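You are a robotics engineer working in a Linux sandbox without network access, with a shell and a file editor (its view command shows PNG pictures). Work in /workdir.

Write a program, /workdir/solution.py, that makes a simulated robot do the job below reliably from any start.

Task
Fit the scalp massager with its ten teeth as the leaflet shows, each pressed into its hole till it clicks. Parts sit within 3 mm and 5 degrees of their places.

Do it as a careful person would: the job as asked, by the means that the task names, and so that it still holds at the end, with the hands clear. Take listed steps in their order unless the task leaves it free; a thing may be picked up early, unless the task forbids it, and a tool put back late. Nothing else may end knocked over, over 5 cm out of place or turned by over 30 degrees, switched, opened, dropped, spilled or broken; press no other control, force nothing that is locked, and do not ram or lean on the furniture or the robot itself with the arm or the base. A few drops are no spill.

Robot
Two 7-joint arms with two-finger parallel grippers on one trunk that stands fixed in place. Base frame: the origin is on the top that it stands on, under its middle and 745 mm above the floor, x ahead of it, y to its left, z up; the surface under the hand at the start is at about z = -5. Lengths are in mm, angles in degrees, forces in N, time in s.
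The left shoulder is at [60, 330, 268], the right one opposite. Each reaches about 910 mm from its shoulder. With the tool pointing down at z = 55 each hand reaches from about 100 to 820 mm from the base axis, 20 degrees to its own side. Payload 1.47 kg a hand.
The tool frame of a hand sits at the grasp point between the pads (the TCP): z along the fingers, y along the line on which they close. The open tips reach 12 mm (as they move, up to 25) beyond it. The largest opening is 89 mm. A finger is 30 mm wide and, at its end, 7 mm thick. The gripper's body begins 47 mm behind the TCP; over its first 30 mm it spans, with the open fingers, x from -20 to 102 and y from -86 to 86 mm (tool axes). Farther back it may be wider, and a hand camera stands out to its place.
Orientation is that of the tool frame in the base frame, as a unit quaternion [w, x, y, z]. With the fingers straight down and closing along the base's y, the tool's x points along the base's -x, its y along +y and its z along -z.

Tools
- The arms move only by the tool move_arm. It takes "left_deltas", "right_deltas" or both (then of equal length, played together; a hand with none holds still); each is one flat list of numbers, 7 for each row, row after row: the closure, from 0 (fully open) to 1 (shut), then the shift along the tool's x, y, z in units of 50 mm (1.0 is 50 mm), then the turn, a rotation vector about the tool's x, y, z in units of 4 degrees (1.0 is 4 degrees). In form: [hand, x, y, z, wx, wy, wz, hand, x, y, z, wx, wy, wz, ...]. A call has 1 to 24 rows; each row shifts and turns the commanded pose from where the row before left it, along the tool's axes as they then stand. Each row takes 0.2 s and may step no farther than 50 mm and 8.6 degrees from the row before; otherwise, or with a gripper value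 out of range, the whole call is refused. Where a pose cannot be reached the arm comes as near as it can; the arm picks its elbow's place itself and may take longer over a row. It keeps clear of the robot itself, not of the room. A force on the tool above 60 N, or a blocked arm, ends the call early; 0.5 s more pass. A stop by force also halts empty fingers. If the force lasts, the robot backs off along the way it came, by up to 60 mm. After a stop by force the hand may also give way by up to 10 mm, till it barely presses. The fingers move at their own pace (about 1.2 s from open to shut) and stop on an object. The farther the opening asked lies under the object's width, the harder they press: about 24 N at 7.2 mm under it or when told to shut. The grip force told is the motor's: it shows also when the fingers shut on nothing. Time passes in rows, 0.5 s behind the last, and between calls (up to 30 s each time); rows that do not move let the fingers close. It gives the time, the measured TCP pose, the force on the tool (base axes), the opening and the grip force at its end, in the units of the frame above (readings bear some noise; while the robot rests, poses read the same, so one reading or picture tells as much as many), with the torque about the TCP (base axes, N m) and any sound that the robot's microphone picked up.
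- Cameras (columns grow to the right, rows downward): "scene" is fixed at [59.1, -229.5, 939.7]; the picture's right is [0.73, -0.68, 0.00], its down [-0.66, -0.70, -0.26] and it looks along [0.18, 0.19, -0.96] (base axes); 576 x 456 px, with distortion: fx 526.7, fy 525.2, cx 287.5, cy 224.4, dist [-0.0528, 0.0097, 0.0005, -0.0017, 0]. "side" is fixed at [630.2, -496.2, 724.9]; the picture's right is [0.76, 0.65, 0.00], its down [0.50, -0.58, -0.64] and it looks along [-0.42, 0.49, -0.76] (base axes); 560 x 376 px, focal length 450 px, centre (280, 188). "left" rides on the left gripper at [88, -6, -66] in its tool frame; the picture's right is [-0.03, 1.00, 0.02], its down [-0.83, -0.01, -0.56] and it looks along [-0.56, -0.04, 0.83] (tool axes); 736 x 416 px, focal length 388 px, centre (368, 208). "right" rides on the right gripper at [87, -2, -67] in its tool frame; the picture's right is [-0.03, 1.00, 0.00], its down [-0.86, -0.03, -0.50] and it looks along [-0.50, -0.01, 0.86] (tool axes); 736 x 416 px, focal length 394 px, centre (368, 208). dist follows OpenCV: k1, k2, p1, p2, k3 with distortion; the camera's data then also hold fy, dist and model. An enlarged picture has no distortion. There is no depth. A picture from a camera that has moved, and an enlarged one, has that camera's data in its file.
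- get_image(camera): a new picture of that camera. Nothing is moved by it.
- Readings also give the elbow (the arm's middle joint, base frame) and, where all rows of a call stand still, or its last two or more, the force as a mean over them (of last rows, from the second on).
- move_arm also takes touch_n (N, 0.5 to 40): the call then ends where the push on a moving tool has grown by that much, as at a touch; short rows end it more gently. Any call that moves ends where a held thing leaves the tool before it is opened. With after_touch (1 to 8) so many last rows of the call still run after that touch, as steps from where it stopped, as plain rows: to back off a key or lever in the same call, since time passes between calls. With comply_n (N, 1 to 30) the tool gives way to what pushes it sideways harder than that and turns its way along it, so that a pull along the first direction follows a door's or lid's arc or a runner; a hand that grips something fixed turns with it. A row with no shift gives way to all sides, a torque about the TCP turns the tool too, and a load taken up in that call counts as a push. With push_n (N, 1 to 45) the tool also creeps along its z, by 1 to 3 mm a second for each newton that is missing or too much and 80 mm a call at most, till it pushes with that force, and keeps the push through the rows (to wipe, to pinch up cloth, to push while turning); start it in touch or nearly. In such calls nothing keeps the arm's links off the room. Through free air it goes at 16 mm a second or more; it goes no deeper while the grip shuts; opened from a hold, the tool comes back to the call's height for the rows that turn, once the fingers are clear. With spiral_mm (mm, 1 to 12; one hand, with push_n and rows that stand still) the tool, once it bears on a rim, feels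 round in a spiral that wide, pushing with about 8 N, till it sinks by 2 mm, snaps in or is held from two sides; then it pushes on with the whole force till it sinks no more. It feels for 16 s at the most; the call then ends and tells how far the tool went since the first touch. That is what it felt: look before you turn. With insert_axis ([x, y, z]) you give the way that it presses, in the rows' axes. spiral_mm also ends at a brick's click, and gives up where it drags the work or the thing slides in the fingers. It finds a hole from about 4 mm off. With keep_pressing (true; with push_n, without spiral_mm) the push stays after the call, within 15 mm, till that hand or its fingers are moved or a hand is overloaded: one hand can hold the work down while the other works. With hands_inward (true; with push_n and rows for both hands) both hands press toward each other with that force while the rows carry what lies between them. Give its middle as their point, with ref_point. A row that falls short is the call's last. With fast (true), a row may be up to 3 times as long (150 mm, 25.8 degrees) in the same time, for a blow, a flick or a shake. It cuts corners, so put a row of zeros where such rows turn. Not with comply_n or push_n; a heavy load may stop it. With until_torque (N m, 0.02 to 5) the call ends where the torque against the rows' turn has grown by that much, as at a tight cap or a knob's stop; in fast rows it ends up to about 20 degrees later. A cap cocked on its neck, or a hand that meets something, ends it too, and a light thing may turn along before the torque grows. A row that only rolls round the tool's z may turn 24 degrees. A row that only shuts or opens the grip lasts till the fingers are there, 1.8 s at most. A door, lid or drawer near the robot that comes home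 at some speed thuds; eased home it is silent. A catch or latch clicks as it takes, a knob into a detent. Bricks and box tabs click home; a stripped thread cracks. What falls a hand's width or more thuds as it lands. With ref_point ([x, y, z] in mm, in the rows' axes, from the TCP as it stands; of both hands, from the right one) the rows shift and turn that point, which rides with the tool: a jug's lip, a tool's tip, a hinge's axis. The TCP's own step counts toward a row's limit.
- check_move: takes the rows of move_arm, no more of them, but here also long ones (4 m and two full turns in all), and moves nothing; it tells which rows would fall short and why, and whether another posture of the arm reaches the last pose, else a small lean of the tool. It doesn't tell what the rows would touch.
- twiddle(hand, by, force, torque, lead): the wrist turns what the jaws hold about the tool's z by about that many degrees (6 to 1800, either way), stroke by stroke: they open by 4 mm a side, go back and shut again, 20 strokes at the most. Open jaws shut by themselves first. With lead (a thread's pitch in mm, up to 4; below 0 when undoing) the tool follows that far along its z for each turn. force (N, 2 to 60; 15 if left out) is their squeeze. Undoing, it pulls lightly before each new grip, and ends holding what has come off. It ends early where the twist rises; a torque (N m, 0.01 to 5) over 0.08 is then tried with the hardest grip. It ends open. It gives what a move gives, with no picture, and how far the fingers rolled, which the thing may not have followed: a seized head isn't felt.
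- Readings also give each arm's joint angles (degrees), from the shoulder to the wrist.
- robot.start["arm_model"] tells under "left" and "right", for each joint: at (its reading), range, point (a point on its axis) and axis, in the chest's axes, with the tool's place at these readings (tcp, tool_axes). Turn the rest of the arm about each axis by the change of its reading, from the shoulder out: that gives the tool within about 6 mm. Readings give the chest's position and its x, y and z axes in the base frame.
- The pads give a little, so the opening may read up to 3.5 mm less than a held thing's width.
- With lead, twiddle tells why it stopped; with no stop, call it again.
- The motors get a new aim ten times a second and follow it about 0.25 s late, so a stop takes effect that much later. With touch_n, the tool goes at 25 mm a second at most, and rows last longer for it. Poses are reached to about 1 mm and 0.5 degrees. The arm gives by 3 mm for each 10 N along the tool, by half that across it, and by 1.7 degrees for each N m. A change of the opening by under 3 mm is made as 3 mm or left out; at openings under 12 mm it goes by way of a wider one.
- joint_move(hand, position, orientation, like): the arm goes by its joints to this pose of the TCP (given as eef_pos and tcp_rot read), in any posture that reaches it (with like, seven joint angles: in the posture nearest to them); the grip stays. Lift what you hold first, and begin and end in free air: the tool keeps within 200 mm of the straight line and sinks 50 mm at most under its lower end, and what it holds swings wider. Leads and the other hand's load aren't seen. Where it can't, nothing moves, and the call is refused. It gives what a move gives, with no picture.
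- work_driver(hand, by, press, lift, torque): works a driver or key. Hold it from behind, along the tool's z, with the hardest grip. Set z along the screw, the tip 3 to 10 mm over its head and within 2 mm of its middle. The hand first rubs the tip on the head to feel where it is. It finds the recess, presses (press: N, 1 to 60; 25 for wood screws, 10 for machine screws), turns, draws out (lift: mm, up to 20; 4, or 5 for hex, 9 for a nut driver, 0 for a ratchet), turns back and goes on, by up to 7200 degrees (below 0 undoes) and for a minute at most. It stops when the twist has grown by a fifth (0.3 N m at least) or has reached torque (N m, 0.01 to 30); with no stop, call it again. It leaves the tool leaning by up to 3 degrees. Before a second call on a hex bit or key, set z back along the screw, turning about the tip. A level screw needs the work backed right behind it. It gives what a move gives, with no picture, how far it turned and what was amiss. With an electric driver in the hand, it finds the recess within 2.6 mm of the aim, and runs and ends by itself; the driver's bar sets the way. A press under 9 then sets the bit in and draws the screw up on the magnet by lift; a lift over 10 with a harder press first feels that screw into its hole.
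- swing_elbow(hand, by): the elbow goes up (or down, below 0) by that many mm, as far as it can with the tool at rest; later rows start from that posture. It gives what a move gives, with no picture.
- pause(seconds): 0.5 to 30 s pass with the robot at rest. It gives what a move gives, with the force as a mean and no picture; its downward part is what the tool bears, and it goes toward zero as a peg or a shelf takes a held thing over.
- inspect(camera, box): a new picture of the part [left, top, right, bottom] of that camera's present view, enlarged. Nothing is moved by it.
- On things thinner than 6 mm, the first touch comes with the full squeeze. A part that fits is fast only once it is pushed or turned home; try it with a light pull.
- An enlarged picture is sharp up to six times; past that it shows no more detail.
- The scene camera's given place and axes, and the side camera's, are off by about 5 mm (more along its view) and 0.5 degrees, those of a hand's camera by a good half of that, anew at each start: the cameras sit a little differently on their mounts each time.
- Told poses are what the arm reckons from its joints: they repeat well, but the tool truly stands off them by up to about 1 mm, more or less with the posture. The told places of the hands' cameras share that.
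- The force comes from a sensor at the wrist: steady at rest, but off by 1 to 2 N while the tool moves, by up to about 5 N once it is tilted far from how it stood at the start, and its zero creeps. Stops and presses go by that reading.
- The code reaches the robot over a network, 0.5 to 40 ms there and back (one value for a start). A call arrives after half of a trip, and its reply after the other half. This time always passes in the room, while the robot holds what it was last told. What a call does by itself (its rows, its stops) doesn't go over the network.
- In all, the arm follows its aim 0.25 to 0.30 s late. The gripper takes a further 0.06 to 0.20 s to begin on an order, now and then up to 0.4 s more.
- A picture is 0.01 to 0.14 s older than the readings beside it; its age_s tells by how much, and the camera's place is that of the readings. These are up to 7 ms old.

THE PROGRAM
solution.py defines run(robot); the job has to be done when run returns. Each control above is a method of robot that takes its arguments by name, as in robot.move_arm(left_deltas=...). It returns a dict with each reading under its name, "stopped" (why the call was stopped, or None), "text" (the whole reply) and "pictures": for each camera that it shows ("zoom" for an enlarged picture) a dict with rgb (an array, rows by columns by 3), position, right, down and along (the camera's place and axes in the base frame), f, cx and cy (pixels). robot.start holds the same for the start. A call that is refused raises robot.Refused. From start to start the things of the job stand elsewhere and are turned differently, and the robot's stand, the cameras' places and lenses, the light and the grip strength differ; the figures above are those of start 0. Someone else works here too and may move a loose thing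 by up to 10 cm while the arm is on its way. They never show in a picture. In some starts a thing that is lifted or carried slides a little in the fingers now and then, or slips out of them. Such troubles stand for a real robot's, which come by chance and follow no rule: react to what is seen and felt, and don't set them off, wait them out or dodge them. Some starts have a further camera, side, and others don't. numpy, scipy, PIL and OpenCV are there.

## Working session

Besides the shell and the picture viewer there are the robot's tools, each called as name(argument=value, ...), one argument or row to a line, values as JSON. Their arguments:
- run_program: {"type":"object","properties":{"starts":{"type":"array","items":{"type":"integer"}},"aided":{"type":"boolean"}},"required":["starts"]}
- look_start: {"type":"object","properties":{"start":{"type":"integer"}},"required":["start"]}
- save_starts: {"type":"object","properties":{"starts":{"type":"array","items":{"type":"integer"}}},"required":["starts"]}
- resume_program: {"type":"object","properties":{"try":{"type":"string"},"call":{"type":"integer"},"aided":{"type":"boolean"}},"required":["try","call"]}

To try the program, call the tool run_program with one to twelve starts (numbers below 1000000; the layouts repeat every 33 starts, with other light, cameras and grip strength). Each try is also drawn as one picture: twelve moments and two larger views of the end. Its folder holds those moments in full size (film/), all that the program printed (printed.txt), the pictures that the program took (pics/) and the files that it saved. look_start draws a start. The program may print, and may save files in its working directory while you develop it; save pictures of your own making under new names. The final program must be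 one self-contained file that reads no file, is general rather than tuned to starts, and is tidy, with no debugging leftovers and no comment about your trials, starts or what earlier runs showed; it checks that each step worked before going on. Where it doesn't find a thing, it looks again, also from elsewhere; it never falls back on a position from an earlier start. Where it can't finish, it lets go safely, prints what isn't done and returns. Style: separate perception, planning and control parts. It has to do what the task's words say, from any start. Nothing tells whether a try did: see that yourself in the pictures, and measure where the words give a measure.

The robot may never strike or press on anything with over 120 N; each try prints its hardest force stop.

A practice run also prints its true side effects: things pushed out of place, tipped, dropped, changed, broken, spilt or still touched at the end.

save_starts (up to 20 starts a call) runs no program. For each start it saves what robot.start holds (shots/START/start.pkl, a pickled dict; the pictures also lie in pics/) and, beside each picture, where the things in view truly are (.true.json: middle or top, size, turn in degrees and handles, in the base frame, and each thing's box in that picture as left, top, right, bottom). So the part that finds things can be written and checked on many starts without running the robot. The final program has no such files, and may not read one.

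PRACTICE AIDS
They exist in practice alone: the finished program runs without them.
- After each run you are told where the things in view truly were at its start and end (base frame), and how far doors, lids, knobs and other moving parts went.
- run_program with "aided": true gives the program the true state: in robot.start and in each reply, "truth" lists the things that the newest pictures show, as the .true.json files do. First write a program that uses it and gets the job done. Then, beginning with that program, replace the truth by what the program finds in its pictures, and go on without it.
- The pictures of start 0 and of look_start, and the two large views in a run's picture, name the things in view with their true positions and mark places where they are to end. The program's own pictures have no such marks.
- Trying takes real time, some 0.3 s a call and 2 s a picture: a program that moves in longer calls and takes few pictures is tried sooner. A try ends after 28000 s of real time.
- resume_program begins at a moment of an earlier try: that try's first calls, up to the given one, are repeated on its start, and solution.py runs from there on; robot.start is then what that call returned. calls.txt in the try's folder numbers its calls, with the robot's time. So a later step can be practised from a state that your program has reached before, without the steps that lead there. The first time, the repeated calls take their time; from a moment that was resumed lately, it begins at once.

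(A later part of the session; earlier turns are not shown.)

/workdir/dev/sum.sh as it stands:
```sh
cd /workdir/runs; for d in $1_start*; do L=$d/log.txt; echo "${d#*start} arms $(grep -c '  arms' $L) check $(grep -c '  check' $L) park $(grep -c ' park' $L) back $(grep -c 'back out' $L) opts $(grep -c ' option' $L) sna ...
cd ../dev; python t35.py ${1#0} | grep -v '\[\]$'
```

```bash
cd /workdir/dev; sh sum.sh 041; cut -c1-200 ../runs/041_start329/log.txt | head -90; ls ../runs/041_start329
```

```text
298 arms 0 check 0 park 14 back 0 opts 44 snaps 10 setbacks 0 cpu 101.6 | #455 !! All ten teeth have clicked home. | 
300 arms 0 check 0 park 12 back 0 opts 42 snaps 10 setbacks 0 cpu 91.6 | #460 !! All ten teeth have clicked home. | 
302 arms 0 check 0 park 8 back 0 opts 41 snaps 10 setbacks 0 cpu 97.7 | #425 !! All ten teeth have clicked home. | 
304 arms 0 check 0 park 16 back 0 opts 36 snaps 10 setbacks 0 cpu 72.0 | #480 !! All ten teeth have clicked home. | 
307 arms 0 check 29 park 14 back 0 opts 51 snaps 10 setbacks 1 cpu 160.4 | #530 !! All ten teeth have clicked home. | 
309 arms 0 check 0 park 8 back 0 opts 40 snaps 10 setbacks 0 cpu 64.1 | #425 !! All ten teeth have clicked home. | 
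313 arms 2 check 0 park 19 back 0 opts 39 snaps 10 setbacks 0 cpu 105.8 | #481 !! All ten teeth have clicked home. | 
318 arms 2 check 3 park 17 back 0 opts 51 snaps 10 setbacks 2 cpu 108.1 | #542 !! All ten teeth have clicked home. | 
320 arms 0 check 11 park 10 back 0 opts 43 snaps 10 setbacks 0 cpu 111.7 | #474 !! All ten teeth have clicked home. | 
324 arms 0 check 1 park 20 back 0 opts 41 snaps 10 setbacks 0 cpu 101.0 | #520 !! All ten teeth have clicked home. | 
329 arms 0 check 0 park 5 back 0 opts 31 snaps 0 setbacks 0 cpu 69.1 | #135 !! Not done: short tooth in hole 3 of the far | 
#0 fingers right 0.82 [2.0 -2.1 -0.157]
#0 fingers left 0.94 [-1.03 -2.0 4.6]
#0 first 0.901 [220.0 -150.0 15.0] 2.2
#0 option Option left 0.226 [263.8 -98.2 160.7 30.0 -15.0 26.0] None  
#3 fingers left 0.981 [-1.02 -2.0 4.6]
#3 massager [227.2 -162.3 15.0] -85.0 1.07 [0.593 0.759]
#3 option Option left 0.425 [278.4 -45.4 85.4 45.0 -21.2 21.2] None  
#6 option Option left 0.672 [230.6 -106.4 107.0 0 0 0] None  
#9 measured [226.9 -161.6 16.7] -85.1 1.06 [0.661 0.948 0.332 0.856]
#11 option Option right 0.6 [258.5 -392.3 198.1 120.0 13.0 7.5] None  
#14 fingers right 0.768 [2.0 -2.1 -0.123]
#15 rack [254.2 -361.5 15.7] [[1 long] [2 long] [3 medium] [4 long]] [0.919 0.828 0.903] [1.16 1.5 1.5 1.5 1.5]
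#15 option Option left 0.091 [197.2 59.8 179.0 15.0 0 0] None  
#18 fingers left 0.993 [-1.01 -2.0 4.5]
#19 rack [206.4 31.5 15.9] [[0 medium] [1 medium] [2 medium] [4 long]] [0.91 0.021 0.793] [1.5 1.5 1.5 0.72 1.2]
#19 option Option right 0.529 [241.2 -357.7 233.0 60.0 -13.0 7.5] None  
#21 posture right 10.3 0.451 0.086 [0 0 0.3] 3.2
#23 posture right 24.4 3.5 1.3 [0.3 0 -0.5] 1.2
#25 fingers right 0.807 [2.0 -2.1 -0.15]
#25 option Option left 0.142 [201.5 41.2 229.1 30.0 -7.5 13.0] None  
#28 fingers left 0.979 [-1.07 -2.0 4.6]
#28 candidate short 0.98 [150.2 77.7 0.771] 15.0
#28 candidate short 0.505 [136.4 72.7 0.771] 37.5
#28 candidate short 0.452 [162.7 84.0 0.771] 37.5
#29 confirm [[149.4 77.1 1.04] 17.8 0.832 161]
#30 confirm [[138.1 74.5 0.78] -146.8 0.147 116]
#31 confirm [[164.5 83.8 0.771] -144.0 0.182 102]
#31 option Option left 0.178 [271.8 -66.1 221.0 45.0 -21.2 21.2] None  
#34 fingers left 0.985 [-1.04 -2.0 4.6]
#34 option Option right 0.563 [265.2 -379.3 177.3 150.0 7.5 13.0] None  
#37 fingers right 0.761 [2.0 -2.1 -0.092]
#37 option Option right 0.515 [274.3 -355.5 177.3 225.0 -10.6 10.6] None  
#40 fingers right 0.827 [1.9 -2.1 -0.12]
#40 option Option right 1.17 [244.3 -379.9 177.3 90.0 15.0 -0] None  
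#43 fingers right 0.798 [2.0 -2.1 -0.163]
#43 stray short [254.2 -361.5 20.5] 
#43    guess [236.7 -230.6 14.4] 87.4 0.085 -0 [0 0 0] [0 0 0]
#43    guess [236.7 -230.6 14.4] -92.6 -0.085 -0 [0 0 0] [0 0 0]
#43    guess [235.8 -234.1 28.0] 85.7 -0.045 0.18 [0.295 0 0.134] [37 0 28]
#43    guess [249.2 -324.8 13.1] -76.7 0.752 0.084 [0.12 0.092 0.113] [16 46 13]
#43    guess [249.2 -324.2 10.4] 104.9 -0.741 0.108 [0.3 0.099 0.125] [11 44 6]
#43    guess [242.0 -242.7 17.4] 101.2 0.307 0.174 [0.148 0 0.367] [19 0 17]
#43    guess [239.2 -239.3 13.0] -76.3 -0.251 0.016 [0.066 0 0] [6 0 4]
#43    guess [312.0 -334.6 13.6] -80.2 -0.068 -0 [0 0 0] [0 0 0]
#43    guess [311.7 -334.4 12.3] 99.1 0.009 -0 [0 0 0] [0 0 0]
#43    guess [311.6 -334.1 12.4] -79.6 0.022 -0 [0 0 0] [0 0 0]
#43    guess [311.6 -334.4 12.5] 99.1 -0.004 -0 [0 0 0] [0 0 0]
#43   rough None
#43 option Option left 0.098 [190.0 35.6 157.1 15.0 0 0] None  
#46 fingers left 0.991 [-1.04 -2.0 4.6]
#46 option Option right 0.278 [225.2 21.2 160.2 180.0 0 0] None  
#46 park left 11.8 0.002 [304.3 419.0 390.0 80.0]
#49 posture left -28.9 4.6 0.414 [0.6 -0.1 -0.5] 1.3
#55 fingers right 0.815 [2.0 -2.1 -0.128]
#55 option Option right 0.439 [216.7 50.3 160.2 270.0 0 0] None  
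#58 fingers right 0.83 [2.0 -2.1 -0.162]
#58 stray short [206.4 31.5 20.5] 
#58    guess [262.9 62.5 13.4] 103.7 0.096 -0 [0 0 0] [0 0 0]
#58    guess [262.9 62.5 13.4] -76.3 -0.096 -0 [0 0 0] [0 0 0]
#58    guess [262.7 61.8 13.8] 102.5 -0.038 0 [0 0 0] [0 0 0]
#58    guess [263.2 62.1 14.9] -75.9 -0.029 -0 [0 0 0] [0 0 0]
#58    guess [263.0 62.8 16.2] 104.2 -0.089 0.183 [0.052 0.316 0.228] [25 35 30]
#58    guess [262.0 62.3 16.0] -76.0 0.075 0.218 [0.116 0.283 0.377] [18 25 23]
#58    guess [262.7 61.9 13.9] 102.6 -0.046 -0 [0 0 0] [0 0 0]
#58    guess [263.3 62.0 15.3] -76.0 -0.034 -0 [0 0 0] [0 0 0]
#58    guess [263.1 62.2 14.2] 102.7 -0.092 -0 [0 0 0] [0 0 0]
#58    guess [262.1 61.1 16.6] -76.2 0.103 0.25 [0.115 0.32 0.424] [22 29 27]
#58    guess [262.6 61.8 13.5] 102.3 -0.019 0 [0 0 0] [0 0 0]
#58    guess [263.2 61.8 14.7] -76.0 -0.063 -0 [0 0 0] [0 0 0]
#58    guess [263.0 61.3 14.2] 103.6 0.078 0 [0 0 0] [0 0 0]
#58    guess [263.0 61.3 14.2] -76.4 -0.078 -0 [0 0 0] [0 0 0]
#58    guess [262.7 61.8 13.7] 102.5 -0.031 -0 [0 0 0] [0 0 0]
#58    guess [263.2 61.9 14.8] -76.0 -0.055 -0 [0 0 0] [0 0 0]
#58   rough None
#58 option Option right 0.09 [251.1 -101.5 160.2 255.0 0 0] None  
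#61 fingers right 0.834 [1.9 -2.1 -0.13]
#61 option Option right 0.357 [220.8 -102.2 160.2 345.0 0 0] None  
#64 fingers right 0.822 [1.9 -2.1 -0.13]
#64 option Option right 0.573 [251.9 -131.8 160.2 165.0 0 0] None  
#68 fingers right 0.724 [1.9 -2.1 -0.085]
#68 stray short [236.3 -117.0 20.5] 
#68    guess [214.4 -57.5 12.9] 7.7 -0.225 -0 [0 0 0] [0 0 0]
#68    guess [214.4 -57.5 12.9] -172.3 0.225 -0 [0 0 0] [0 0 0]
#68    guess [216.2 -58.0 13.8] -176.5 0.227 0.22 [0.305 0.435 0.097] [16 17 12]
#68    guess [215.3 -59.6 13.7] 5.6 -0.199 0.28 [0.475 0.636 0.17] [10 9 7]
#68    guess [216.2 -58.1 14.1] -176.2 0.244 0.214 [0.322 0.396 0.094] [18 18 14]
#68    guess [216.2 -58.3 11.9] 3.5 -0.252 -0 [0 0 0] [0 0 0]
#68    guess [229.9 -56.5 8.1] 42.0 -0.961 0.132 [0.014 0 0.415] [11 3 13]
#68    guess [232.0 -55.8 10.7] -138.3 0.972 0.143 [0.18 0.396 0.013] [17 15 15]
#68   rough None
calls.pkl
calls.txt
film
film.png
log.txt
pics
printed.txt
scene43.pkl
scene58.pkl
scene68.pkl
solution.py
v000_left.png
v000_right.png
v000_scene.png
v000_side.png
v003_left.png
v006_left.png
v009_left.png
v010_scene.png
v011_side.png
v014_right.png
v015_right.png
v018_left.png
v019_left.png
v025_right.png
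v028_left.png
v029_left.png
v030_left.png
v031_left.png
v034_left.png
v037_right.png
v040_right.png
v043_right.png
v046_left.png
v055_right.png
v058_right.png
v061_right.png
v064_right.png
v068_right.png
v072_right.png
v075_right.png
v082_left.png
v087_right.png
v090_left.png
v093_right.png
v096_left.png
v101_right.png
v104_left.png
v107_left.png
v110_left.png
v111_left.png
v114_left.png
v119_left.png
v135_right.png
```

View /workdir/runs/041_start329/film.png

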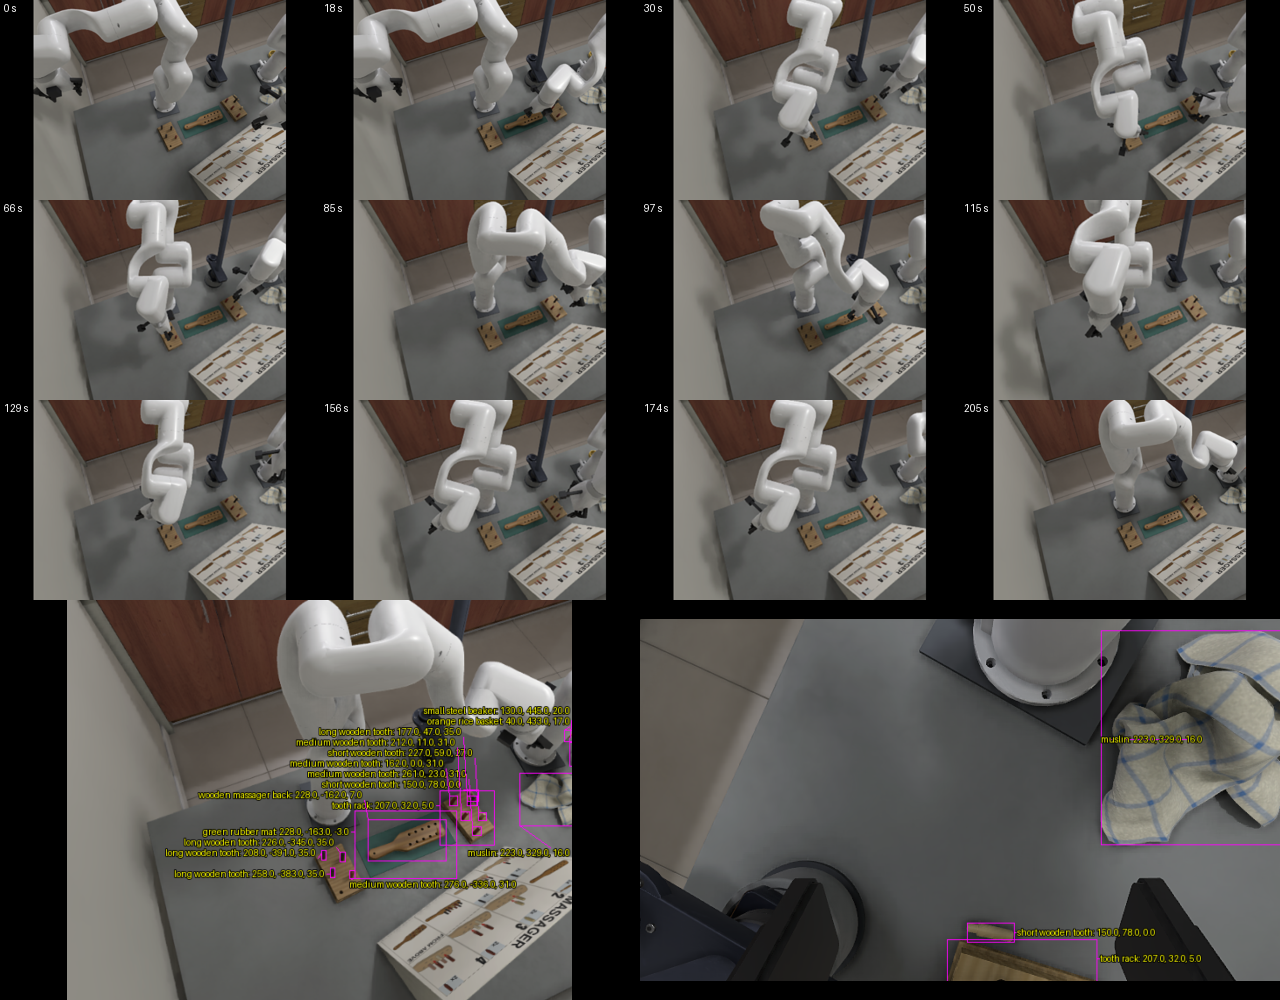

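View /workdir/runs/041_start329/v019_left.png

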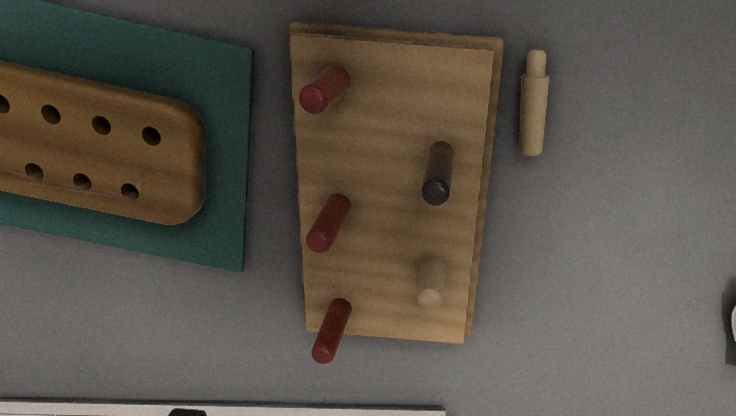

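```bash
cd /workdir; cat src/40_measure.py; cat dev/rackcases.py; cat dev/rl.py
```

```text
# ======================================================================
# Perception: measuring things
# ======================================================================

TOOTH_CONTRAST = {"short": ANY_COLOUR, "medium": REDDER + 0.3 * DARKER, "long": DARKER}
LEVEL = np.eye(3)[:2]
MAST_FOOT = rings([(-10, 64), (70, 64)])


def fit_fingers(view):
    """Where the wide open fingers seem to be; any offset is the camera's own."""
    edges = np.array([((-14.3, 44.4, -2), (-14.3, 44.4, 8)), ((-11, 44.4, 10.95), (10, 44.4, 10.95)),
                      ((15, 47.2, 11), (15, 50.6, 11)), ((15.95, 51.4, 9), (15.95, 51.4, -4))])
    edges = np.vstack([edges, edges[:, ::-1] * [1, -1, 1]])
    points = np.vstack([np.linspace(a, b, 10) for a, b in edges])
    tangents = np.repeat(unit(edges[:, 1] - edges[:, 0]), 10, 0)
    contour = Contour(view, points, tangents, DARKER, np.zeros_like(view.blocked))
    sight = unit(view.tool.origin - view.camera.origin)

    def best_from(guesses):
        fits = [fit_outline(lambda frame: [contour], guess, freedoms(3 * np.eye(3))) for guess in guesses]
        return max(fits, key=lambda fit: fit.support)

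    rough = best_from(Frame(depth * sight).carry(view.tool) for depth in (0, -6, 6, -12, 12))
    return best_from([rough.frame])


def hidden(view, teeth):
    """Mask of what the hand and these teeth hide."""
    mask = view.blocked
    for tooth in teeth:
        mask = mask | view.cover(tooth.solids(), min(0.8 * view.pixels_per_mm(tooth.middle), 20))
    return mask


def fit_holder(views, holder, free, others=(), holes=True, starts=150):
    """Fit the massager or a rack by its outline, its empty holes and its teeth."""
    empty = [rings([(0, holder.bore)], at) for hole, at in holder.holes.items()
             if holes and hole not in holder.filled]
    standing = [tooth_solids(kind)[1] + holder.holes[hole] - PEG_LENGTH * UP
                for hole, kind in holder.filled.items()]

    def outline(frame):
        teeth = replace(holder, frame=frame).teeth()
        contours = []
        for view in views:
            mask = hidden(view, teeth + list(others))
            contours.append(silhouette(view, frame, holder.body, 3.0, REDDER, mask))
            if empty:
                contours.append(silhouette(view, frame, empty, 0.7, DARKER, mask))
            if standing:
                contours.append(silhouette(view, frame, standing, 2.5, ANY_COLOUR,
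                                           hidden(view, others)))
        return contours

    return fit_outline(outline, holder.frame, free, starts)


def fit_tooth(view, tooth, free, mask):
    solids, contrast = tooth_solids(tooth.kind), TOOTH_CONTRAST[tooth.kind]
    return fit_outline(lambda frame: [silhouette(view, frame, solids, 0.6, contrast, mask)], tooth.frame, free)


def tooth_contours(view, kind, contrast, mask, stride, frame):
    """A tooth's outline as peg, top and sides; the ends count most, as they fix it lengthwise."""
    whole = silhouette(view, frame, tooth_solids(kind), 0.3, contrast, mask)
    peg, top = whole.points[:, 2] < PEG_LENGTH + 1, whole.points[:, 2] > TOOTH_LENGTH[kind] - 3
    return [whole.part(peg), whole.part(top), whole.part(~peg & ~top & (np.arange(len(peg)) % stride == 0))]


def pivots(tooth, point, turns):
    """Freedoms that turn a tooth about a point other than its tip."""
    return np.array([[*np.cross(np.radians(turn), tooth.frame.origin - point), *turn, 0]
                     for turn in turns])


def fit_lying_tooth(view, tooth, slack, others=()):
    """Fit a tooth that lies flat, trying its peg at either end."""
    half_turn = Frame(tooth.middle, rotation(180 * UP)).carry(Frame(-tooth.middle))
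    fits = []
    for guess in (tooth, Tooth(tooth.kind, half_turn.carry(tooth.frame))):
        free = np.vstack([freedoms([*slack * LEVEL, 0.4 * UP]),
                          pivots(guess, guess.middle, [2.5 * slack * UP])])
        fits.append(fit_tooth(view, guess, free, hidden(view, others)))
    return max(fits, key=lambda fit: fit.support)


def fit_held_tooth(view, held, pinch):
    """Fit a tooth between the pads; its ends tell if it has slid or swung about the pinch."""
    y, pinch = view.tool.axes[:, 1], view.tool.out(pinch)
    outline = partial(tooth_contours, view, held.kind, ANY_COLOUR, view.blocked, 8)
    best, best_score = None, 0.0
    for swing, slack in [(0, 0.7)] + [(swing, 2.7) for swing in (0, -8, 8, -17, 17, -28, 28, -42, 42)]:
        trust = 1 / (0.87 + 0.18 * slack + abs(swing) / 40)
        if best_score > 0.85 * trust:
            break
        swung = Frame(pinch, rotation(swing * y)).carry(Frame(-pinch)).carry(view.tool)
        guess = Tooth(held.kind, swung.carry(held.frame))
        across = np.cross(guess.frame.axis, y)
        free = np.vstack([freedoms([slack * guess.frame.axis, 0.4 * across, 0.4 * y]),
                          pivots(guess, pinch, [0.7 * slack ** 2 * y, 0.5 * across])])
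        fit = fit_outline(outline, guess.frame, free, 200)
        score = trust * (fit.parts[0] + 0.1) * max(fit.parts[1] + 0.2, 0.65)    # a faint top tells nothing
        if score > best_score:
            best, best_score = fit, score
    return best


def median_tints(view, points):
    pixels = view.project(points)
    pixels = pixels[view.sees(pixels)]
    return np.median(np.array(tints(view.sample(pixels[None])[0])), 1) if len(pixels) > 4 else None


def fit_top(view, holder, hole, kind, slack):
    """Fit a holder by the round top of a tooth in one hole, or by the rim of the empty hole."""
    at = holder.holes[hole]

    def outline(frame):
        if kind is None:
            return [silhouette(view, frame, [rings([(0, holder.bore)], at)], 0.5, DARKER, view.blocked)]
        whole = silhouette(view, frame, [tooth_solids(kind)[1] + at - PEG_LENGTH * UP], 0.4,
                           ANY_COLOUR, view.blocked)
        return [whole.part(whole.points[:, 2] > TOOTH_LENGTH[kind] - PEG_LENGTH - 2.7)]

    return fit_outline(outline, holder.frame, freedoms(slack * LEVEL), int(30 * slack))


def read_hole(view, holder, hole, slack):
    """What a hole holds, by shape and colour: evidence, kind of tooth or None, and the holder's place."""
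    fits = {kind: fit_top(view, holder, hole, kind, slack) for kind in (*TOOTH_LENGTH, None)}
    evidence = {kind: fit.support for kind, fit in fits.items()}
    wood = median_tints(view, holder.frame.out(np.vstack([rings([(0, 9)], at) for at in holder.holes.values()])))
    above = median_tints(view, holder.frame.out(rings([(z, 1.5) for z in range(12, 27, 2)], holder.holes[hole])))
    if wood is not None and above is not None:
        red, _, light = above - wood
        redness, darkness = ramp(red, 0.12, 0.3), ramp(light, -0.4, -0.75)
        evidence["medium"] += 0.5 * redness
        evidence["long"] += 0.5 * (1 - redness) * darkness
        for kind in ("short", None):
            evidence[kind] += 0.3 * (1 - redness) * (1 - darkness)
    kind = max(evidence, key=evidence.get)
    return evidence[kind], kind, fits[kind].frame.origin


def read_rack(view, frame, slack):
    """The evidence for each hole, and the rack as its holes and teeth place and fill it."""
    evidence, kinds, places = zip(*[read_hole(view, Rack(frame), slot, slack) for slot in Rack.holes])
    filled = {slot: kind for slot, kind in enumerate(kinds)
              if kind and evidence[slot] > (0.8 if kind == "short" else 0.45)}
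    return evidence, Rack(Frame.flat(*np.median(places, 0), frame.yaw, frame.scale), filled)


def identify_rack(view, guess, others=()):
    """The rack near a rough frame, with its teeth; None if it does not show clearly."""
    frame = fit_holder([view], Rack(guess), freedoms(3 * LEVEL, [3 * UP]), others, holes=False).frame
    frames = [Frame.flat(*place, frame.yaw + turn, frame.scale) for turn in (0, 180)
              for place in (guess.origin, *frame.out([(-5, 0, 0), (0, 0, 0), (5, 0, 0)]))]
    _, rack = max((read_rack(view, frame, 2.5) for frame in frames), key=lambda read: sum(read[0]))
    for slack in (1.5, 0.8):
        fit = fit_holder([view], rack, freedoms(0.7 * np.eye(3), [1.5 * UP]), others)
        evidence, rack = read_rack(view, fit.frame, slack)
    note("rack", rack.frame.origin, list(rack.filled.items()), fit.parts, evidence)
    return rack if np.median(evidence) > 0.9 and fit.support > 0.35 else None


def tooth_likeness(kind, colours, seen, pixels_per_mm):
    """For each pixel, how much its colour is that of a tooth: red, dark grey or pale wood."""
    red, yellow, light = tints(colours)
    if kind == "medium":
        return ramp(red, 0.25, 0.45) * ramp(red - yellow, 0.05, 0.25)

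    def against(background):
        return light - cv2.medianBlur(np.uint8(40 * background), 2 * int(25 * pixels_per_mm) + 1) / 40

    if kind == "short":
        return (ramp(red + yellow, 0.1, 0.24) * ramp(yellow, 0.03, 0.1) * ramp(red, 0.38, 0.26)
                * ramp(against(light), -0.6, -0.3))
    table = seen & (np.hypot(red, yellow) < 0.15)
    shade = against(np.where(table, light, np.median(light[table] if table.any() else light)))
    return ramp(shade, -0.3, -0.7) * ramp(red, -0.25, -0.1) * ramp(red + yellow + 0.5 * shade, 0.25, 0.0)


def spot_loose_teeth(view, scene, centre, kind):
    """Rough places of teeth of one kind that lie about, the likeliest first."""
    radius = TOOTH_RADIUS * scene.scale
    half = TOOTH_LENGTH[kind] * scene.scale / 2
    top = TopView(view, [centre[0], centre[1], scene.table + radius], 300, 1.25)
    known = leaflet_solids(scene) + [solid for tooth in scene.teeth() for solid in tooth.solids()]
    if kind == "short":
        known += [holder.frame.out(solid) for holder in scene.holders() for solid in holder.body]
    if kind == "long":
        known += [plate.out(corners(PLATE_BOX)) for plate in scene.plates] + [MAST_FOOT]
    free = view.sees(top.pixels, view.cover(known, 1) | view.blocked)
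    likeness = tooth_likeness(kind, top.colours, free, 1 / top.step) * free
    around = [((-half, 8), (half, 13)), ((-half, -13), (half, -8)),
              ((half + 3, -4), (half + 10, 4)), ((-half - 10, -4), (-half - 3, 4))]

    def score_at(yaw):
        outside = [top.mean(likeness, yaw, box) for box in around]
        return (top.mean(likeness, yaw, ((1 - half, -3.8), (half - 1, 3.8)))
                - 0.5 * np.max(outside, 0) - 0.5 * np.mean(outside, 0))

    rises = [*scene.scale * np.array([MASSAGER_HEIGHT + MAT_HEIGHT, RACK_HEIGHT, MAT_HEIGHT, 0]), -scene.table]
    teeth = []
    for score, point, yaw in top.peaks(score_at, np.arange(0, 180, 7.5), 5, half - 7):
        sight = view.camera.origin - point
        for rise in sorted(rises, reverse=True):
            middle = point + sight * rise / sight[2]
            if scene.ground(middle) > scene.table + rise - 2:
                break
        if score > 0.3:
            note("candidate", kind, score, middle, yaw)
            teeth.append(scene.lying(kind, middle, yaw))
    return teeth


from rl import *
import re
def nums(x): return [np.array(g.split(),float) for g in re.findall(r'\[([-\d. e]+)\]',x)]
def rackcases(pat):
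  for d in sorted(glob.glob('../runs/'+pat)):
    R=Run(d.split('/')[-1].replace('start','')); seen=0
    for l in open(d+'/log.txt'):
        if ' measured [' in l: k=float(l.split(']')[1].split()[1]); m=nums(l)[0]; my=float(l.split(']')[1].split()[0])
        if ' rack [' in l and seen<2:
            n=int(l.split()[0][1:]); v=R.view(n); o=nums(l)[0]
            sc=Scene(m[2]-20*k,k); sc.massager=Massager(Frame.flat(*m,my,k))
            T=[t for t in R.calls[n][2]['truth']]; rk=[t for t in T if t['name']=='tooth rack' and np.linalg.norm(t['centre'][:2]-o[:2])<8]
            if not rk: continue
            seen+=1; best=None
            for turn in (90,270):
                F=Frame.flat(*o,rk[0]['yaw']+turn,k)
                kinds=[next((t['name'].split()[0] for t in T if 'wooden tooth' in t['name'] and np.linalg.norm(F.out(s)[:2]-t['centre'][:2])<6),'empty') for s in RACK_SLOTS]
                if best is None or kinds.count('empty')<best[1].count('empty'): best=F,kinds
            yield d[8:],n,v,sc,*best
from off import *
class Run:
    def __init__(s,name):
        r,st=name.split('_'); s.d='/workdir/runs/%03d_start%s'%(int(r),st)
        s.calls,s.views=pickle.load(open(s.d+'/calls.pkl','rb'))
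    def view(s,n,cam=None):
        (n,cam),=[k for k in s.views if k[0]==n and cam in (None,k[1])]
        m=pickle.loads(s.views[n,cam]); pic=dict(m['pic'],rgb=cv2.imread('%s/v%03d_%s.png'%(s.d,n,cam))[...,::-1].copy())
        v=View(pic); v.camera=Frame(m['origin'],v.camera.axes); v.white=m['white']; v.name=cam
        if m['tool']:
            v.tool=Frame(*m['tool']); v.opening=m['opening']
            v.blocked=v.cover([v.tool.out(corners(b)) for b in hand_boxes(m['opening'])[:4]],2)
        return v
    def tool(s,n,hand):
        while hand+'_eef_pos' not in s.calls[n][2]: n-=1
        r=s.calls[n][2]; w,x,y,z=r[hand+'_tcp_rot']
        return Frame(r[hand+'_eef_pos'],Rotation.from_quat([x,y,z,w]).as_matrix())
    def scene(s,n):
        d=pickle.load(open(s.d+'/scene%d.pkl'%n,'rb')); F=lambda f:f and Frame(*f); H=d['holders']
        sc=Scene(d['table'],d['scale'],F(d['work']),Massager(F(H[0][0]),H[0][1]),d['mat'] and (F(d['mat'][0]),d['mat'][1]),F(d['leaflet']),[Rack(F(f),x) for f,x in H[1:]],[Tooth(k,F(f)) for k,f in d['loose']])
        st=s.calls[0][2]; sc.plates=[Frame(np.array([60.,y,0])) for y in (330,-330)]
        return sc,Planner({h:Arm(h,st['arm_model'][h],np.array(st['chest position'])) for h in HANDS},sc)
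    def truth(s,n,name='tooth'):
        return [t for t in s.calls[n][2].get('truth') or [] if name in t['name'] and 'rack' not in t['name'].replace(name,'',name!='tooth')]
def overlay(v,solids_cols,gamma=0.7):
    im=np.uint8(255*(v.rgb[...,::-1]/255)**gamma).copy()
    for solids,col in solids_cols:
        for so in solids:
            cv2.polylines(im,[cv2.convexHull(np.int32(v.project(so)*16))],True,col,1,cv2.LINE_AA,4)
    return im
from mont import mont
```

```bash
cd /workdir; sed -n 450,865p src/70_job.py
```

```text
            return None
        self.scene.loose.append(Tooth(guess.kind, fit.frame))
        return self.scene.loose[-1]

    def refind(self, holder):
        """Look again for a holder that is not where or as it was."""
        if holder is self.scene.massager:
            self.find_massager()
            return
        self.scene.racks.remove(holder)
        self.find_rack(holder.frame.origin)
        if len(self.scene.racks) < 2:
            self.find_racks()


# ======================================================================
# Control: the job
# ======================================================================

TOUCH_FORCE = 2.5
PRESS_FORCE = 52.0
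CHECK_FORCE = 18.0
HEIGHT_DOUBT = 3.8
MOVES_PER_TOOTH = 24
SETBACKS_PER_TOOTH = 10
# (distance, direction) from where a hole is seen; direction 0 leads away from the camera.
HOLE_SEARCH = [(0, 0), (0.6, 0), (1.6, 0), (1.4, 180), (1.3, 90), (1.3, 270), (2.8, 0), (2.6, 180)]


def hole_name(hole):
    return f"hole {hole[1]} of the {hole[0]} row"


class Job(Workplace):
    """Takes the teeth one by one, stands each in its hole and presses it home."""

    def __init__(self, robot):
        super().__init__(robot)
        self.clicked = set()
        self.pressed = []
        self.may_drag = True

    def work(self):
        """Follow the leaflet; a tooth that cannot be fitted ends the work, to keep the order."""
        self.survey()
        for kind, holes in LEAFLET_STEPS:
            for hole in holes:
                self.fit(kind, hole)

    def fit(self, kind, hole):
        """Fit one hole, trying again after setbacks."""
        setbacks = 0
        for _ in range(MOVES_PER_TOOTH):
            try:
                if hole not in self.scene.massager.filled:
                    self.advance(kind, hole)
                if hole in self.scene.massager.filled:
                    self.press(hole)
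                    self.shunned.clear()
                    return
            except Setback as setback:
                print(f"At {hole_name(hole)}: {setback}.")
                self.shunned += [self.option] if self.option else []
                setbacks += 1
                if setbacks == SETBACKS_PER_TOOTH:
                    break
        raise Setback(f"{hole_name(hole)} could not be fitted")

    def finish(self):
        """Put down what is still held, take the hands away and tell what is left undone."""
        for step in (self.let_go, *(partial(self.withdraw, hand) for hand in HANDS)):
            try:
                self.persist(step, 2)
            except Setback as setback:
                print(f"While clearing up: {setback}.")
        undone = [f"{kind} tooth in {hole_name(hole)}" for kind, holes in LEAFLET_STEPS
                  for hole in holes if hole not in self.clicked]
        print("Not done: " + "; ".join(undone) if undone else "All ten teeth have clicked home.")

    def let_go(self):
        self.check_load()
        if self.load:
            self.put_aside(next(hole for hole in Massager.holes if hole not in self.scene.massager.filled))

    def withdraw(self, hand):
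        """Take a hand up and away from the work."""
        pose = self.rig.pose(hand)
        if self.scene.leaflet and pose[2] < 180:
            work = np.array([[*self.scene.massager.frame.origin, 50]])
            if not self.travel(hand, raised(pose, 200 - pose[2])):
                self.reach(self.planner.parking(hand, self.rig.joints(hand), work))

    def advance(self, kind, hole):
        """Bring a tooth one move nearer to standing in its hole."""
        massager = self.scene.massager
        self.check_load()
        if self.load is None:
            self.search(kind, hole)
            if hole not in massager.filled:
                self.take(kind, hole)
        load = self.load
        if load and not (load.held.kind == kind and load.pick.upright and self.stand_in(massager, hole)):
            self.put_aside(hole)

    # ---- taking a tooth

    def take(self, kind, hole):
        """Take a tooth of that kind, or else make room for taking one."""
        scene = self.scene
        placing = partial(self.planner.insertion_cost, holder=scene.massager, hole=hole)
        racked = [tooth for rack in scene.racks for tooth in rack.teeth() if tooth.kind == kind]
        option = self.reach(self.loose_options(kind, placing), 38)
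        if option is None and racked:
            option = self.reach(self.planner.standing_picks(racked, placing), 38)
        if option is None:
            note("stuck", dump(scene))
            raise Setback(f"no {kind} tooth is in reach")
        if isinstance(option, Nudge):
            self.nudge(option)
        elif isinstance(option, Drag):
            self.drag(option)
        elif option.tooth in scene.loose:
            self.take_loose(option)
        else:
            rack, slot = self.grip_in_rack(option)
            del rack.filled[slot]
            self.lift()

    def loose_options(self, kind, placing):
        """Picks of the loose teeth of a kind; if those are poor, ways to make room too."""
        planner, teeth = self.planner, [tooth for tooth in self.scene.loose if tooth.kind == kind]
        options = [pick for tooth in teeth for pick in (
            planner.standing_picks([tooth], placing) if tooth.erect else planner.lying_picks(tooth, placing))]
        remedies = [(planner.nudges, 2.5), *[(planner.drags, 6.0)] * self.may_drag, (planner.clearings, 12.0)]
        for remedy, poor in remedies:
            if min([np.inf] + [option.cost for option in options]) + len(self.shunned) > REGRASP_COST + poor:
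                options += [option for tooth in teeth if tooth.flat for option in remedy(tooth)]
        return options

    def grip_in_rack(self, pick):
        """Grip a tooth that stands in a rack; gives the rack and the slot."""
        rig, hand = self.rig, pick.hand
        rack, slot = next((rack, slot) for rack in self.scene.racks for slot in rack.filled
                          if np.allclose(rack.seated(slot).middle, pick.tooth.middle))
        if self.sight_holder(hand, rack, slot):
            tooth = rack.seated(slot)
            pick.pose = pick.pose + np.r_[tooth.middle - pick.tooth.middle, 0, 0, 0]
            pick.tooth = tooth
            self.edge_to(hand, raised(pick.pose, 22))
            blocked = rig.lower(hand, pick.pose, 2 * TOUCH_FORCE, 4)
            if not blocked and self.grip(pick, 2 * TOOTH_RADIUS * self.scene.scale):
                return rack, slot
            rig.shift(hand, 36 * UP)
        self.refind(rack)
        raise Setback("the tooth in the rack is not where it was")

    def drag(self, drag):
        """Draw a rack aside by one of its teeth; once only, so that it stays near its place."""
        rig, hand = self.rig, drag.hand
        rack, slot = self.grip_in_rack(drag)
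        self.load, self.may_drag = None, False
        rig.shift(hand, drag.stroke, 2.5, touch_n=8)
        rack.frame = Frame((rig.pose(hand) - drag.pose)[:3] * [1, 1, 0]).carry(rack.frame)
        note("dragged", (rig.pose(hand) - drag.pose)[:3], rig.force(hand))
        rig.set_opening(hand, drag.opening)
        rig.shift(hand, 38 * UP)
        if not self.sight_holder(hand, rack, slot, 5):
            self.refind(rack)

    def sight_loose(self, option):
        """Measure a loose tooth from near by, and move the option's pose along with it."""
        scene, old = self.scene, option.tooth
        scene.loose.remove(old)
        self.last_seen = old.middle
        view = self.rig.close_up(option.hand, old.balls()[:, :3], 14)
        fit = view and (fit_lying_tooth(view, old, 2.0, scene.teeth()) if old.flat
                        else fit_stray_tooth(view, scene, old, 1.5))
        note("lying", fit and (Tooth(old.kind, fit.frame).middle, bearing(fit.frame.axis), fit.support, fit.count))
        if not fit or fit.support < 0.5:
            raise Setback("the loose tooth is not where it was")
        option.tooth = Tooth(old.kind, fit.frame)
        if fit.frame.axis @ old.frame.axis < 0.95:
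            scene.loose.append(option.tooth)
            raise Setback("the loose tooth points another way")
        turn = rotation(UP * old.flat * wrap(bearing(fit.frame.axis) - bearing(old.frame.axis)))
        option.pose = pose_of(Frame(option.tooth.middle, turn).carry(Frame(-old.middle)).carry(
            frame_of(option.pose)))

    def touch_down(self, hand, pose):
        """Sink onto what should be met at a pose; gives how far above it the hand stopped."""
        self.edge_over(hand, pose)
        self.rig.lower(hand, raised(pose, 4), 2 * TOUCH_FORCE, 3)
        self.rig.feel_down(hand, raised(pose, -4.5), pose[2] + 1, TOUCH_FORCE, 0.6)
        note("touch", self.rig.pose(hand)[2] - pose[2], self.rig.force(hand))
        return self.rig.pose(hand)[2] - pose[2]

    def nudge(self, nudge):
        """Roll or shove a lying tooth along with the shut finger tips."""
        self.sight_loose(nudge)
        rig, hand, tooth = self.rig, nudge.hand, nudge.tooth
        if abs(self.touch_down(hand, nudge.pose)) < HEIGHT_DOUBT:
            rig.shift(hand, nudge.lift * UP)
            rig.shift(hand, nudge.stroke, 3, touch_n=8)
            note("nudged", nudge.lift, (rig.pose(hand) - nudge.pose)[:3], nudge.stroke, rig.force(hand))
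        middle = tooth.middle + nudge.follows * (rig.pose(hand) - nudge.pose)[:3]
        rig.shift(hand, 8 * UP)
        rig.shift(hand, (nudge.pose - rig.pose(hand))[:3] * [1, 1, 0])
        self.rise(hand, 32)
        seen = self.confirm_loose_tooth(hand, self.scene.lying(tooth.kind, middle, bearing(tooth.frame.axis)))
        if seen is None or np.linalg.norm(seen.middle - tooth.middle) < 2.5:
            self.shunned.append(nudge)

    def take_loose(self, pick):
        """Take a loose tooth; if it lies flat, the fingers first feel for the ground."""
        rig, hand = self.rig, pick.hand
        self.sight_loose(pick)
        endwise = abs(pick.held.frame.axis[1]) > 0.7
        width = pick.tooth.length if endwise else 2 * TOOTH_RADIUS * self.scene.scale
        if pick.tooth.flat:
            offset = self.touch_down(hand, pick.pose)
            arrived = offset < HEIGHT_DOUBT
            pick.tooth.frame = Frame(min(offset, 0) * UP).carry(pick.tooth.frame)
            growth = max(tip_reach(width) - tip_reach(pick.opening), 0)
            rig.shift(hand, (1.0 - growth * rig.tool(hand).axis[2]) * UP)
        else:
            self.edge_over(hand, pick.pose)
            rig.lower(hand, pick.pose, 2 * TOUCH_FORCE, 2)
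            arrived = rig.pose(hand)[2] - pick.pose[2] < HEIGHT_DOUBT
        if arrived and self.grip(pick, width):
            self.lift()
            return
        self.rise(hand, 40)
        raise Setback("the fingers did not get the loose tooth")

    def grip(self, pick, width):
        """Shut the fingers; they open again unless they hold something of that width."""
        rig, hand = self.rig, pick.hand
        rig.set_opening(hand, 0)
        note("grip", rig.opening(hand), width, rig.force(hand), (rig.pose(hand) - pick.pose)[:3])
        if abs(rig.opening(hand) + PAD_GIVE - width) > 2.5:
            rig.set_opening(hand, pick.opening)
            return False
        pick.pose = rig.pose(hand)
        self.load = Load(pick, pick.held, rig.opening(hand))
        return True

    def lift(self):
        self.rise(self.load.pick.hand, 24, 6)
        self.check_load()

    def load_lost(self):
        return self.load is not None and self.rig.opening(self.load.pick.hand) < 0.6 * self.load.width

    def check_load(self):
        """Make sure that the tooth is still between the fingers."""
        if self.load_lost():
            self.last_seen, self.load = self.carried()[0].middle, None
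            raise Setback("the tooth slipped out of the fingers")

    def measure_load(self):
        """See how the tooth sits in the fingers now."""
        self.check_load()
        load, hand = self.load, self.load.pick.hand
        view = self.rig.close_up(hand, self.carried()[0].balls()[:, :3], 11)
        fit = fit_held_tooth(view, load.held, load.pick.pinch)
        frame = view.tool.relative(fit.frame)
        note("held", frame.origin, frame.origin - load.held.frame.origin, turn_between(load.held.frame.axis, frame.axis), fit.support, fit.count)
        load.unseen += 1
        if fit.support > 0.62:
            swing = np.linalg.norm(turn_between(load.held.frame.axis, frame.axis))
            load.held, load.unseen = Tooth(load.held.kind, frame), 0
            if swing > 6:
                raise Setback("the tooth has swung in the fingers")
        elif load.unseen > 3:
            load.pick.upright = False
            raise Setback("the tooth does not show clearly in the fingers")

    # ---- putting it down

    def stand_in(self, holder, hole):
        """Stand the held tooth in a hole and let go; False if no pose allows it."""
        rig, hand = self.rig, self.load.pick.hand
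        tallest = max([0] + [TOOTH_LENGTH[kind] - PEG_LENGTH for kind in holder.filled.values()])
        option = self.reach(self.planner.options(
            hand, rig.joints(hand), *self.planner.insertions(self.load.held, holder, hole)),
            (tallest + FREE_DEPTH) * self.scene.scale + 22)
        if option is None:
            return False

        def above(height):
            return upright_poses(self.load.held, holder.mouth(hole) + height * UP, option.pose[3])[0]

        clicks, peg = rig.clicks, PEG_LENGTH * self.scene.scale
        rims = []       # how deep the peg seemed to be when it met the rim
        self.measure_load()
        self.expect_holder(hand, holder, hole)
        for aside, direction in HOLE_SEARCH:
            self.edge_to(hand, above(13))
            self.measure_load()
            self.expect_holder(hand, holder, hole)
            if rims and rims[0] < 0.4:      # a hole that is higher than it seemed is also nearer
                direction += 180
            mouth = above(0) + np.r_[aside * heading(option.pose[3] + direction), 0, 0, 0]
            self.edge_to(hand, raised(mouth, 3))
            rig.feel_down(hand, raised(mouth, -peg - 4), mouth[2] - 5.5, TOUCH_FORCE + 1)
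            depth = mouth[2] - rig.pose(hand)[2]
            note("depth", depth, (rig.pose(hand) - mouth)[:2])
            if self.load_lost():
                rig.shift(hand, 40 * UP)
            self.check_load()
            if max([2.0] + rims) + 2.5 < depth < peg + 2.5:
                rig.set_opening(hand, RELEASE_OPENING)
                holder.filled[hole], self.load = self.load.held.kind, None
                if holder is self.scene.massager and rig.clicks > clicks:
                    self.clicked.add(hole)
                rig.shift(hand, 40 * UP)
                return True
            rims.append(min(depth, 4.0))
            rig.shift(hand, (depth + 4) * UP)
        self.load.pick.upright = False
        raise Setback("the peg did not find its hole")

    def put_aside(self, hole):
        """Stand the held tooth in a rack, away from loose teeth, or else lay it on the table."""
        slots = [(rack, slot) for rack in self.scene.racks for slot in rack.holes if slot not in rack.filled
                 and all(np.linalg.norm(tooth.middle - rack.mouth(slot)) > ELBOW_ROOM
                         for tooth in self.scene.loose)]
        if not (self.load.pick.upright and any(self.stand_in(*slot) for slot in slots)):
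            self.lay_down(hole)

    def lay_down(self, hole):
        """Lay the held tooth on the table, where it can be taken at a slant."""
        rig, load, hand = self.rig, self.load, self.load.pick.hand
        lean = rotation(-load.pick.pose[3] * UP) @ np.r_[load.pick.pose[4:], 0]
        axis = rotation(lean) @ FINGERS_DOWN @ load.held.frame.axis
        opening = load.width + 12
        for share in (1.0, 0.8, 0.6, 0.3, 0.0):
            levelled = lean + share * turn_between(axis, heading(bearing(axis + [0.3, 0, 0] * axis[2:])))
            option = self.reach(self.planner.resting_places(
                hand, rig.joints(hand), load.held, levelled, opening, self.scene.massager, hole), 25)
            if option:
                break
        else:
            option = self.reach([Option(0, hand, load.pick.pose)], 25)      # back where it came from
        if option is None:
            raise Setback("there is no place to lay the tooth down")
        self.check_load()
        self.shunned.append(option)     # if the tooth has to be laid down again, then elsewhere
        rig.lower(hand, raised(option.pose, 8), TOUCH_FORCE + 1, 3)
        rig.feel_down(hand, raised(option.pose, -4), option.pose[2] + 2, TOUCH_FORCE, 0.7)
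        rig.shift(hand, 0.6 * UP)
        tooth = self.carried()[0]
        rig.set_opening(hand, opening)
        self.load = None
        self.rise(hand, 40)
        self.confirm_loose_tooth(hand, self.scene.lying(tooth.kind, tooth.middle, bearing(tooth.frame.axis)))
        self.last_seen = tooth.middle

    # ---- pressing it home

    def press(self, hole):
        """Press on a standing tooth with the shut finger tips until it clicks."""
        rig, massager = self.rig, self.scene.massager
        tooth = massager.seated(hole)
        option = self.reach([option for hand in HANDS
                             for option in self.planner.presses(hand, rig.joints(hand), tooth)], 28)
        if option is None:
            if hole in self.clicked:
                return
            self.refind(massager)
            raise Setback("the tooth's top is out of reach")
        hand = option.hand
        self.expect_holder(hand, massager, hole)
        top = option.pose + np.r_[massager.seated(hole).middle - tooth.middle, 0, 0, 0]
        self.edge_to(hand, raised(top, 12))
        rest, clicks = rig.force(hand), rig.clicks
        touched = rig.feel_down(hand, raised(top, -4), top[2] + 5, TOUCH_FORCE)
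        note("top", touched, (rig.pose(hand) - top)[:3])
        found = touched and rig.pose(hand)[2] - top[2] < 6
        if found:
            self.push(hand, top, rest, clicks, CHECK_FORCE if hole in self.clicked else PRESS_FORCE)
            self.pressed.append(hole)
        rig.shift(hand, 28 * UP)
        if not found:
            del massager.filled[hole]
            self.refind(massager)
            raise Setback("the tooth does not stand in its hole")
        if rig.clicks > clicks:
            self.clicked.add(hole)
        elif hole not in self.clicked and self.pressed.count(hole) < 3:
            raise Setback("the tooth did not click")

    def push(self, hand, top, rest, clicks, full):
        """Push down in steps, against the arm's sideways give, until a click or the full force."""
        rig, pushed = self.rig, np.zeros(3)
        for _ in range(24):
            force = rig.force(hand) - rest
            note("  F", force, rig.pose(hand)[:3] - top[:3], rig.clicks - clicks)
            if rig.clicks > clicks or force[2] > full - 3 or rig.pose(hand)[2] < top[2] - 6:
                break
            depth = min(2.5, 0.3 * (full - force[2]))
            drift = rig.pose(hand)[:2] - top[:2] - 0.15 * force[:2]
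            step = np.r_[pushed[:2] * depth / (4 - pushed[2]) - 0.6 * drift, -depth]
            rig.shift(hand, step)
            pushed += step
        rig.shift(hand, -pushed, 4)


def run(robot):
    job = Job(robot)
    try:
        job.work()
    except Setback as setback:
        print(f"Giving up: {setback}.")
    finally:
        job.finish()
```

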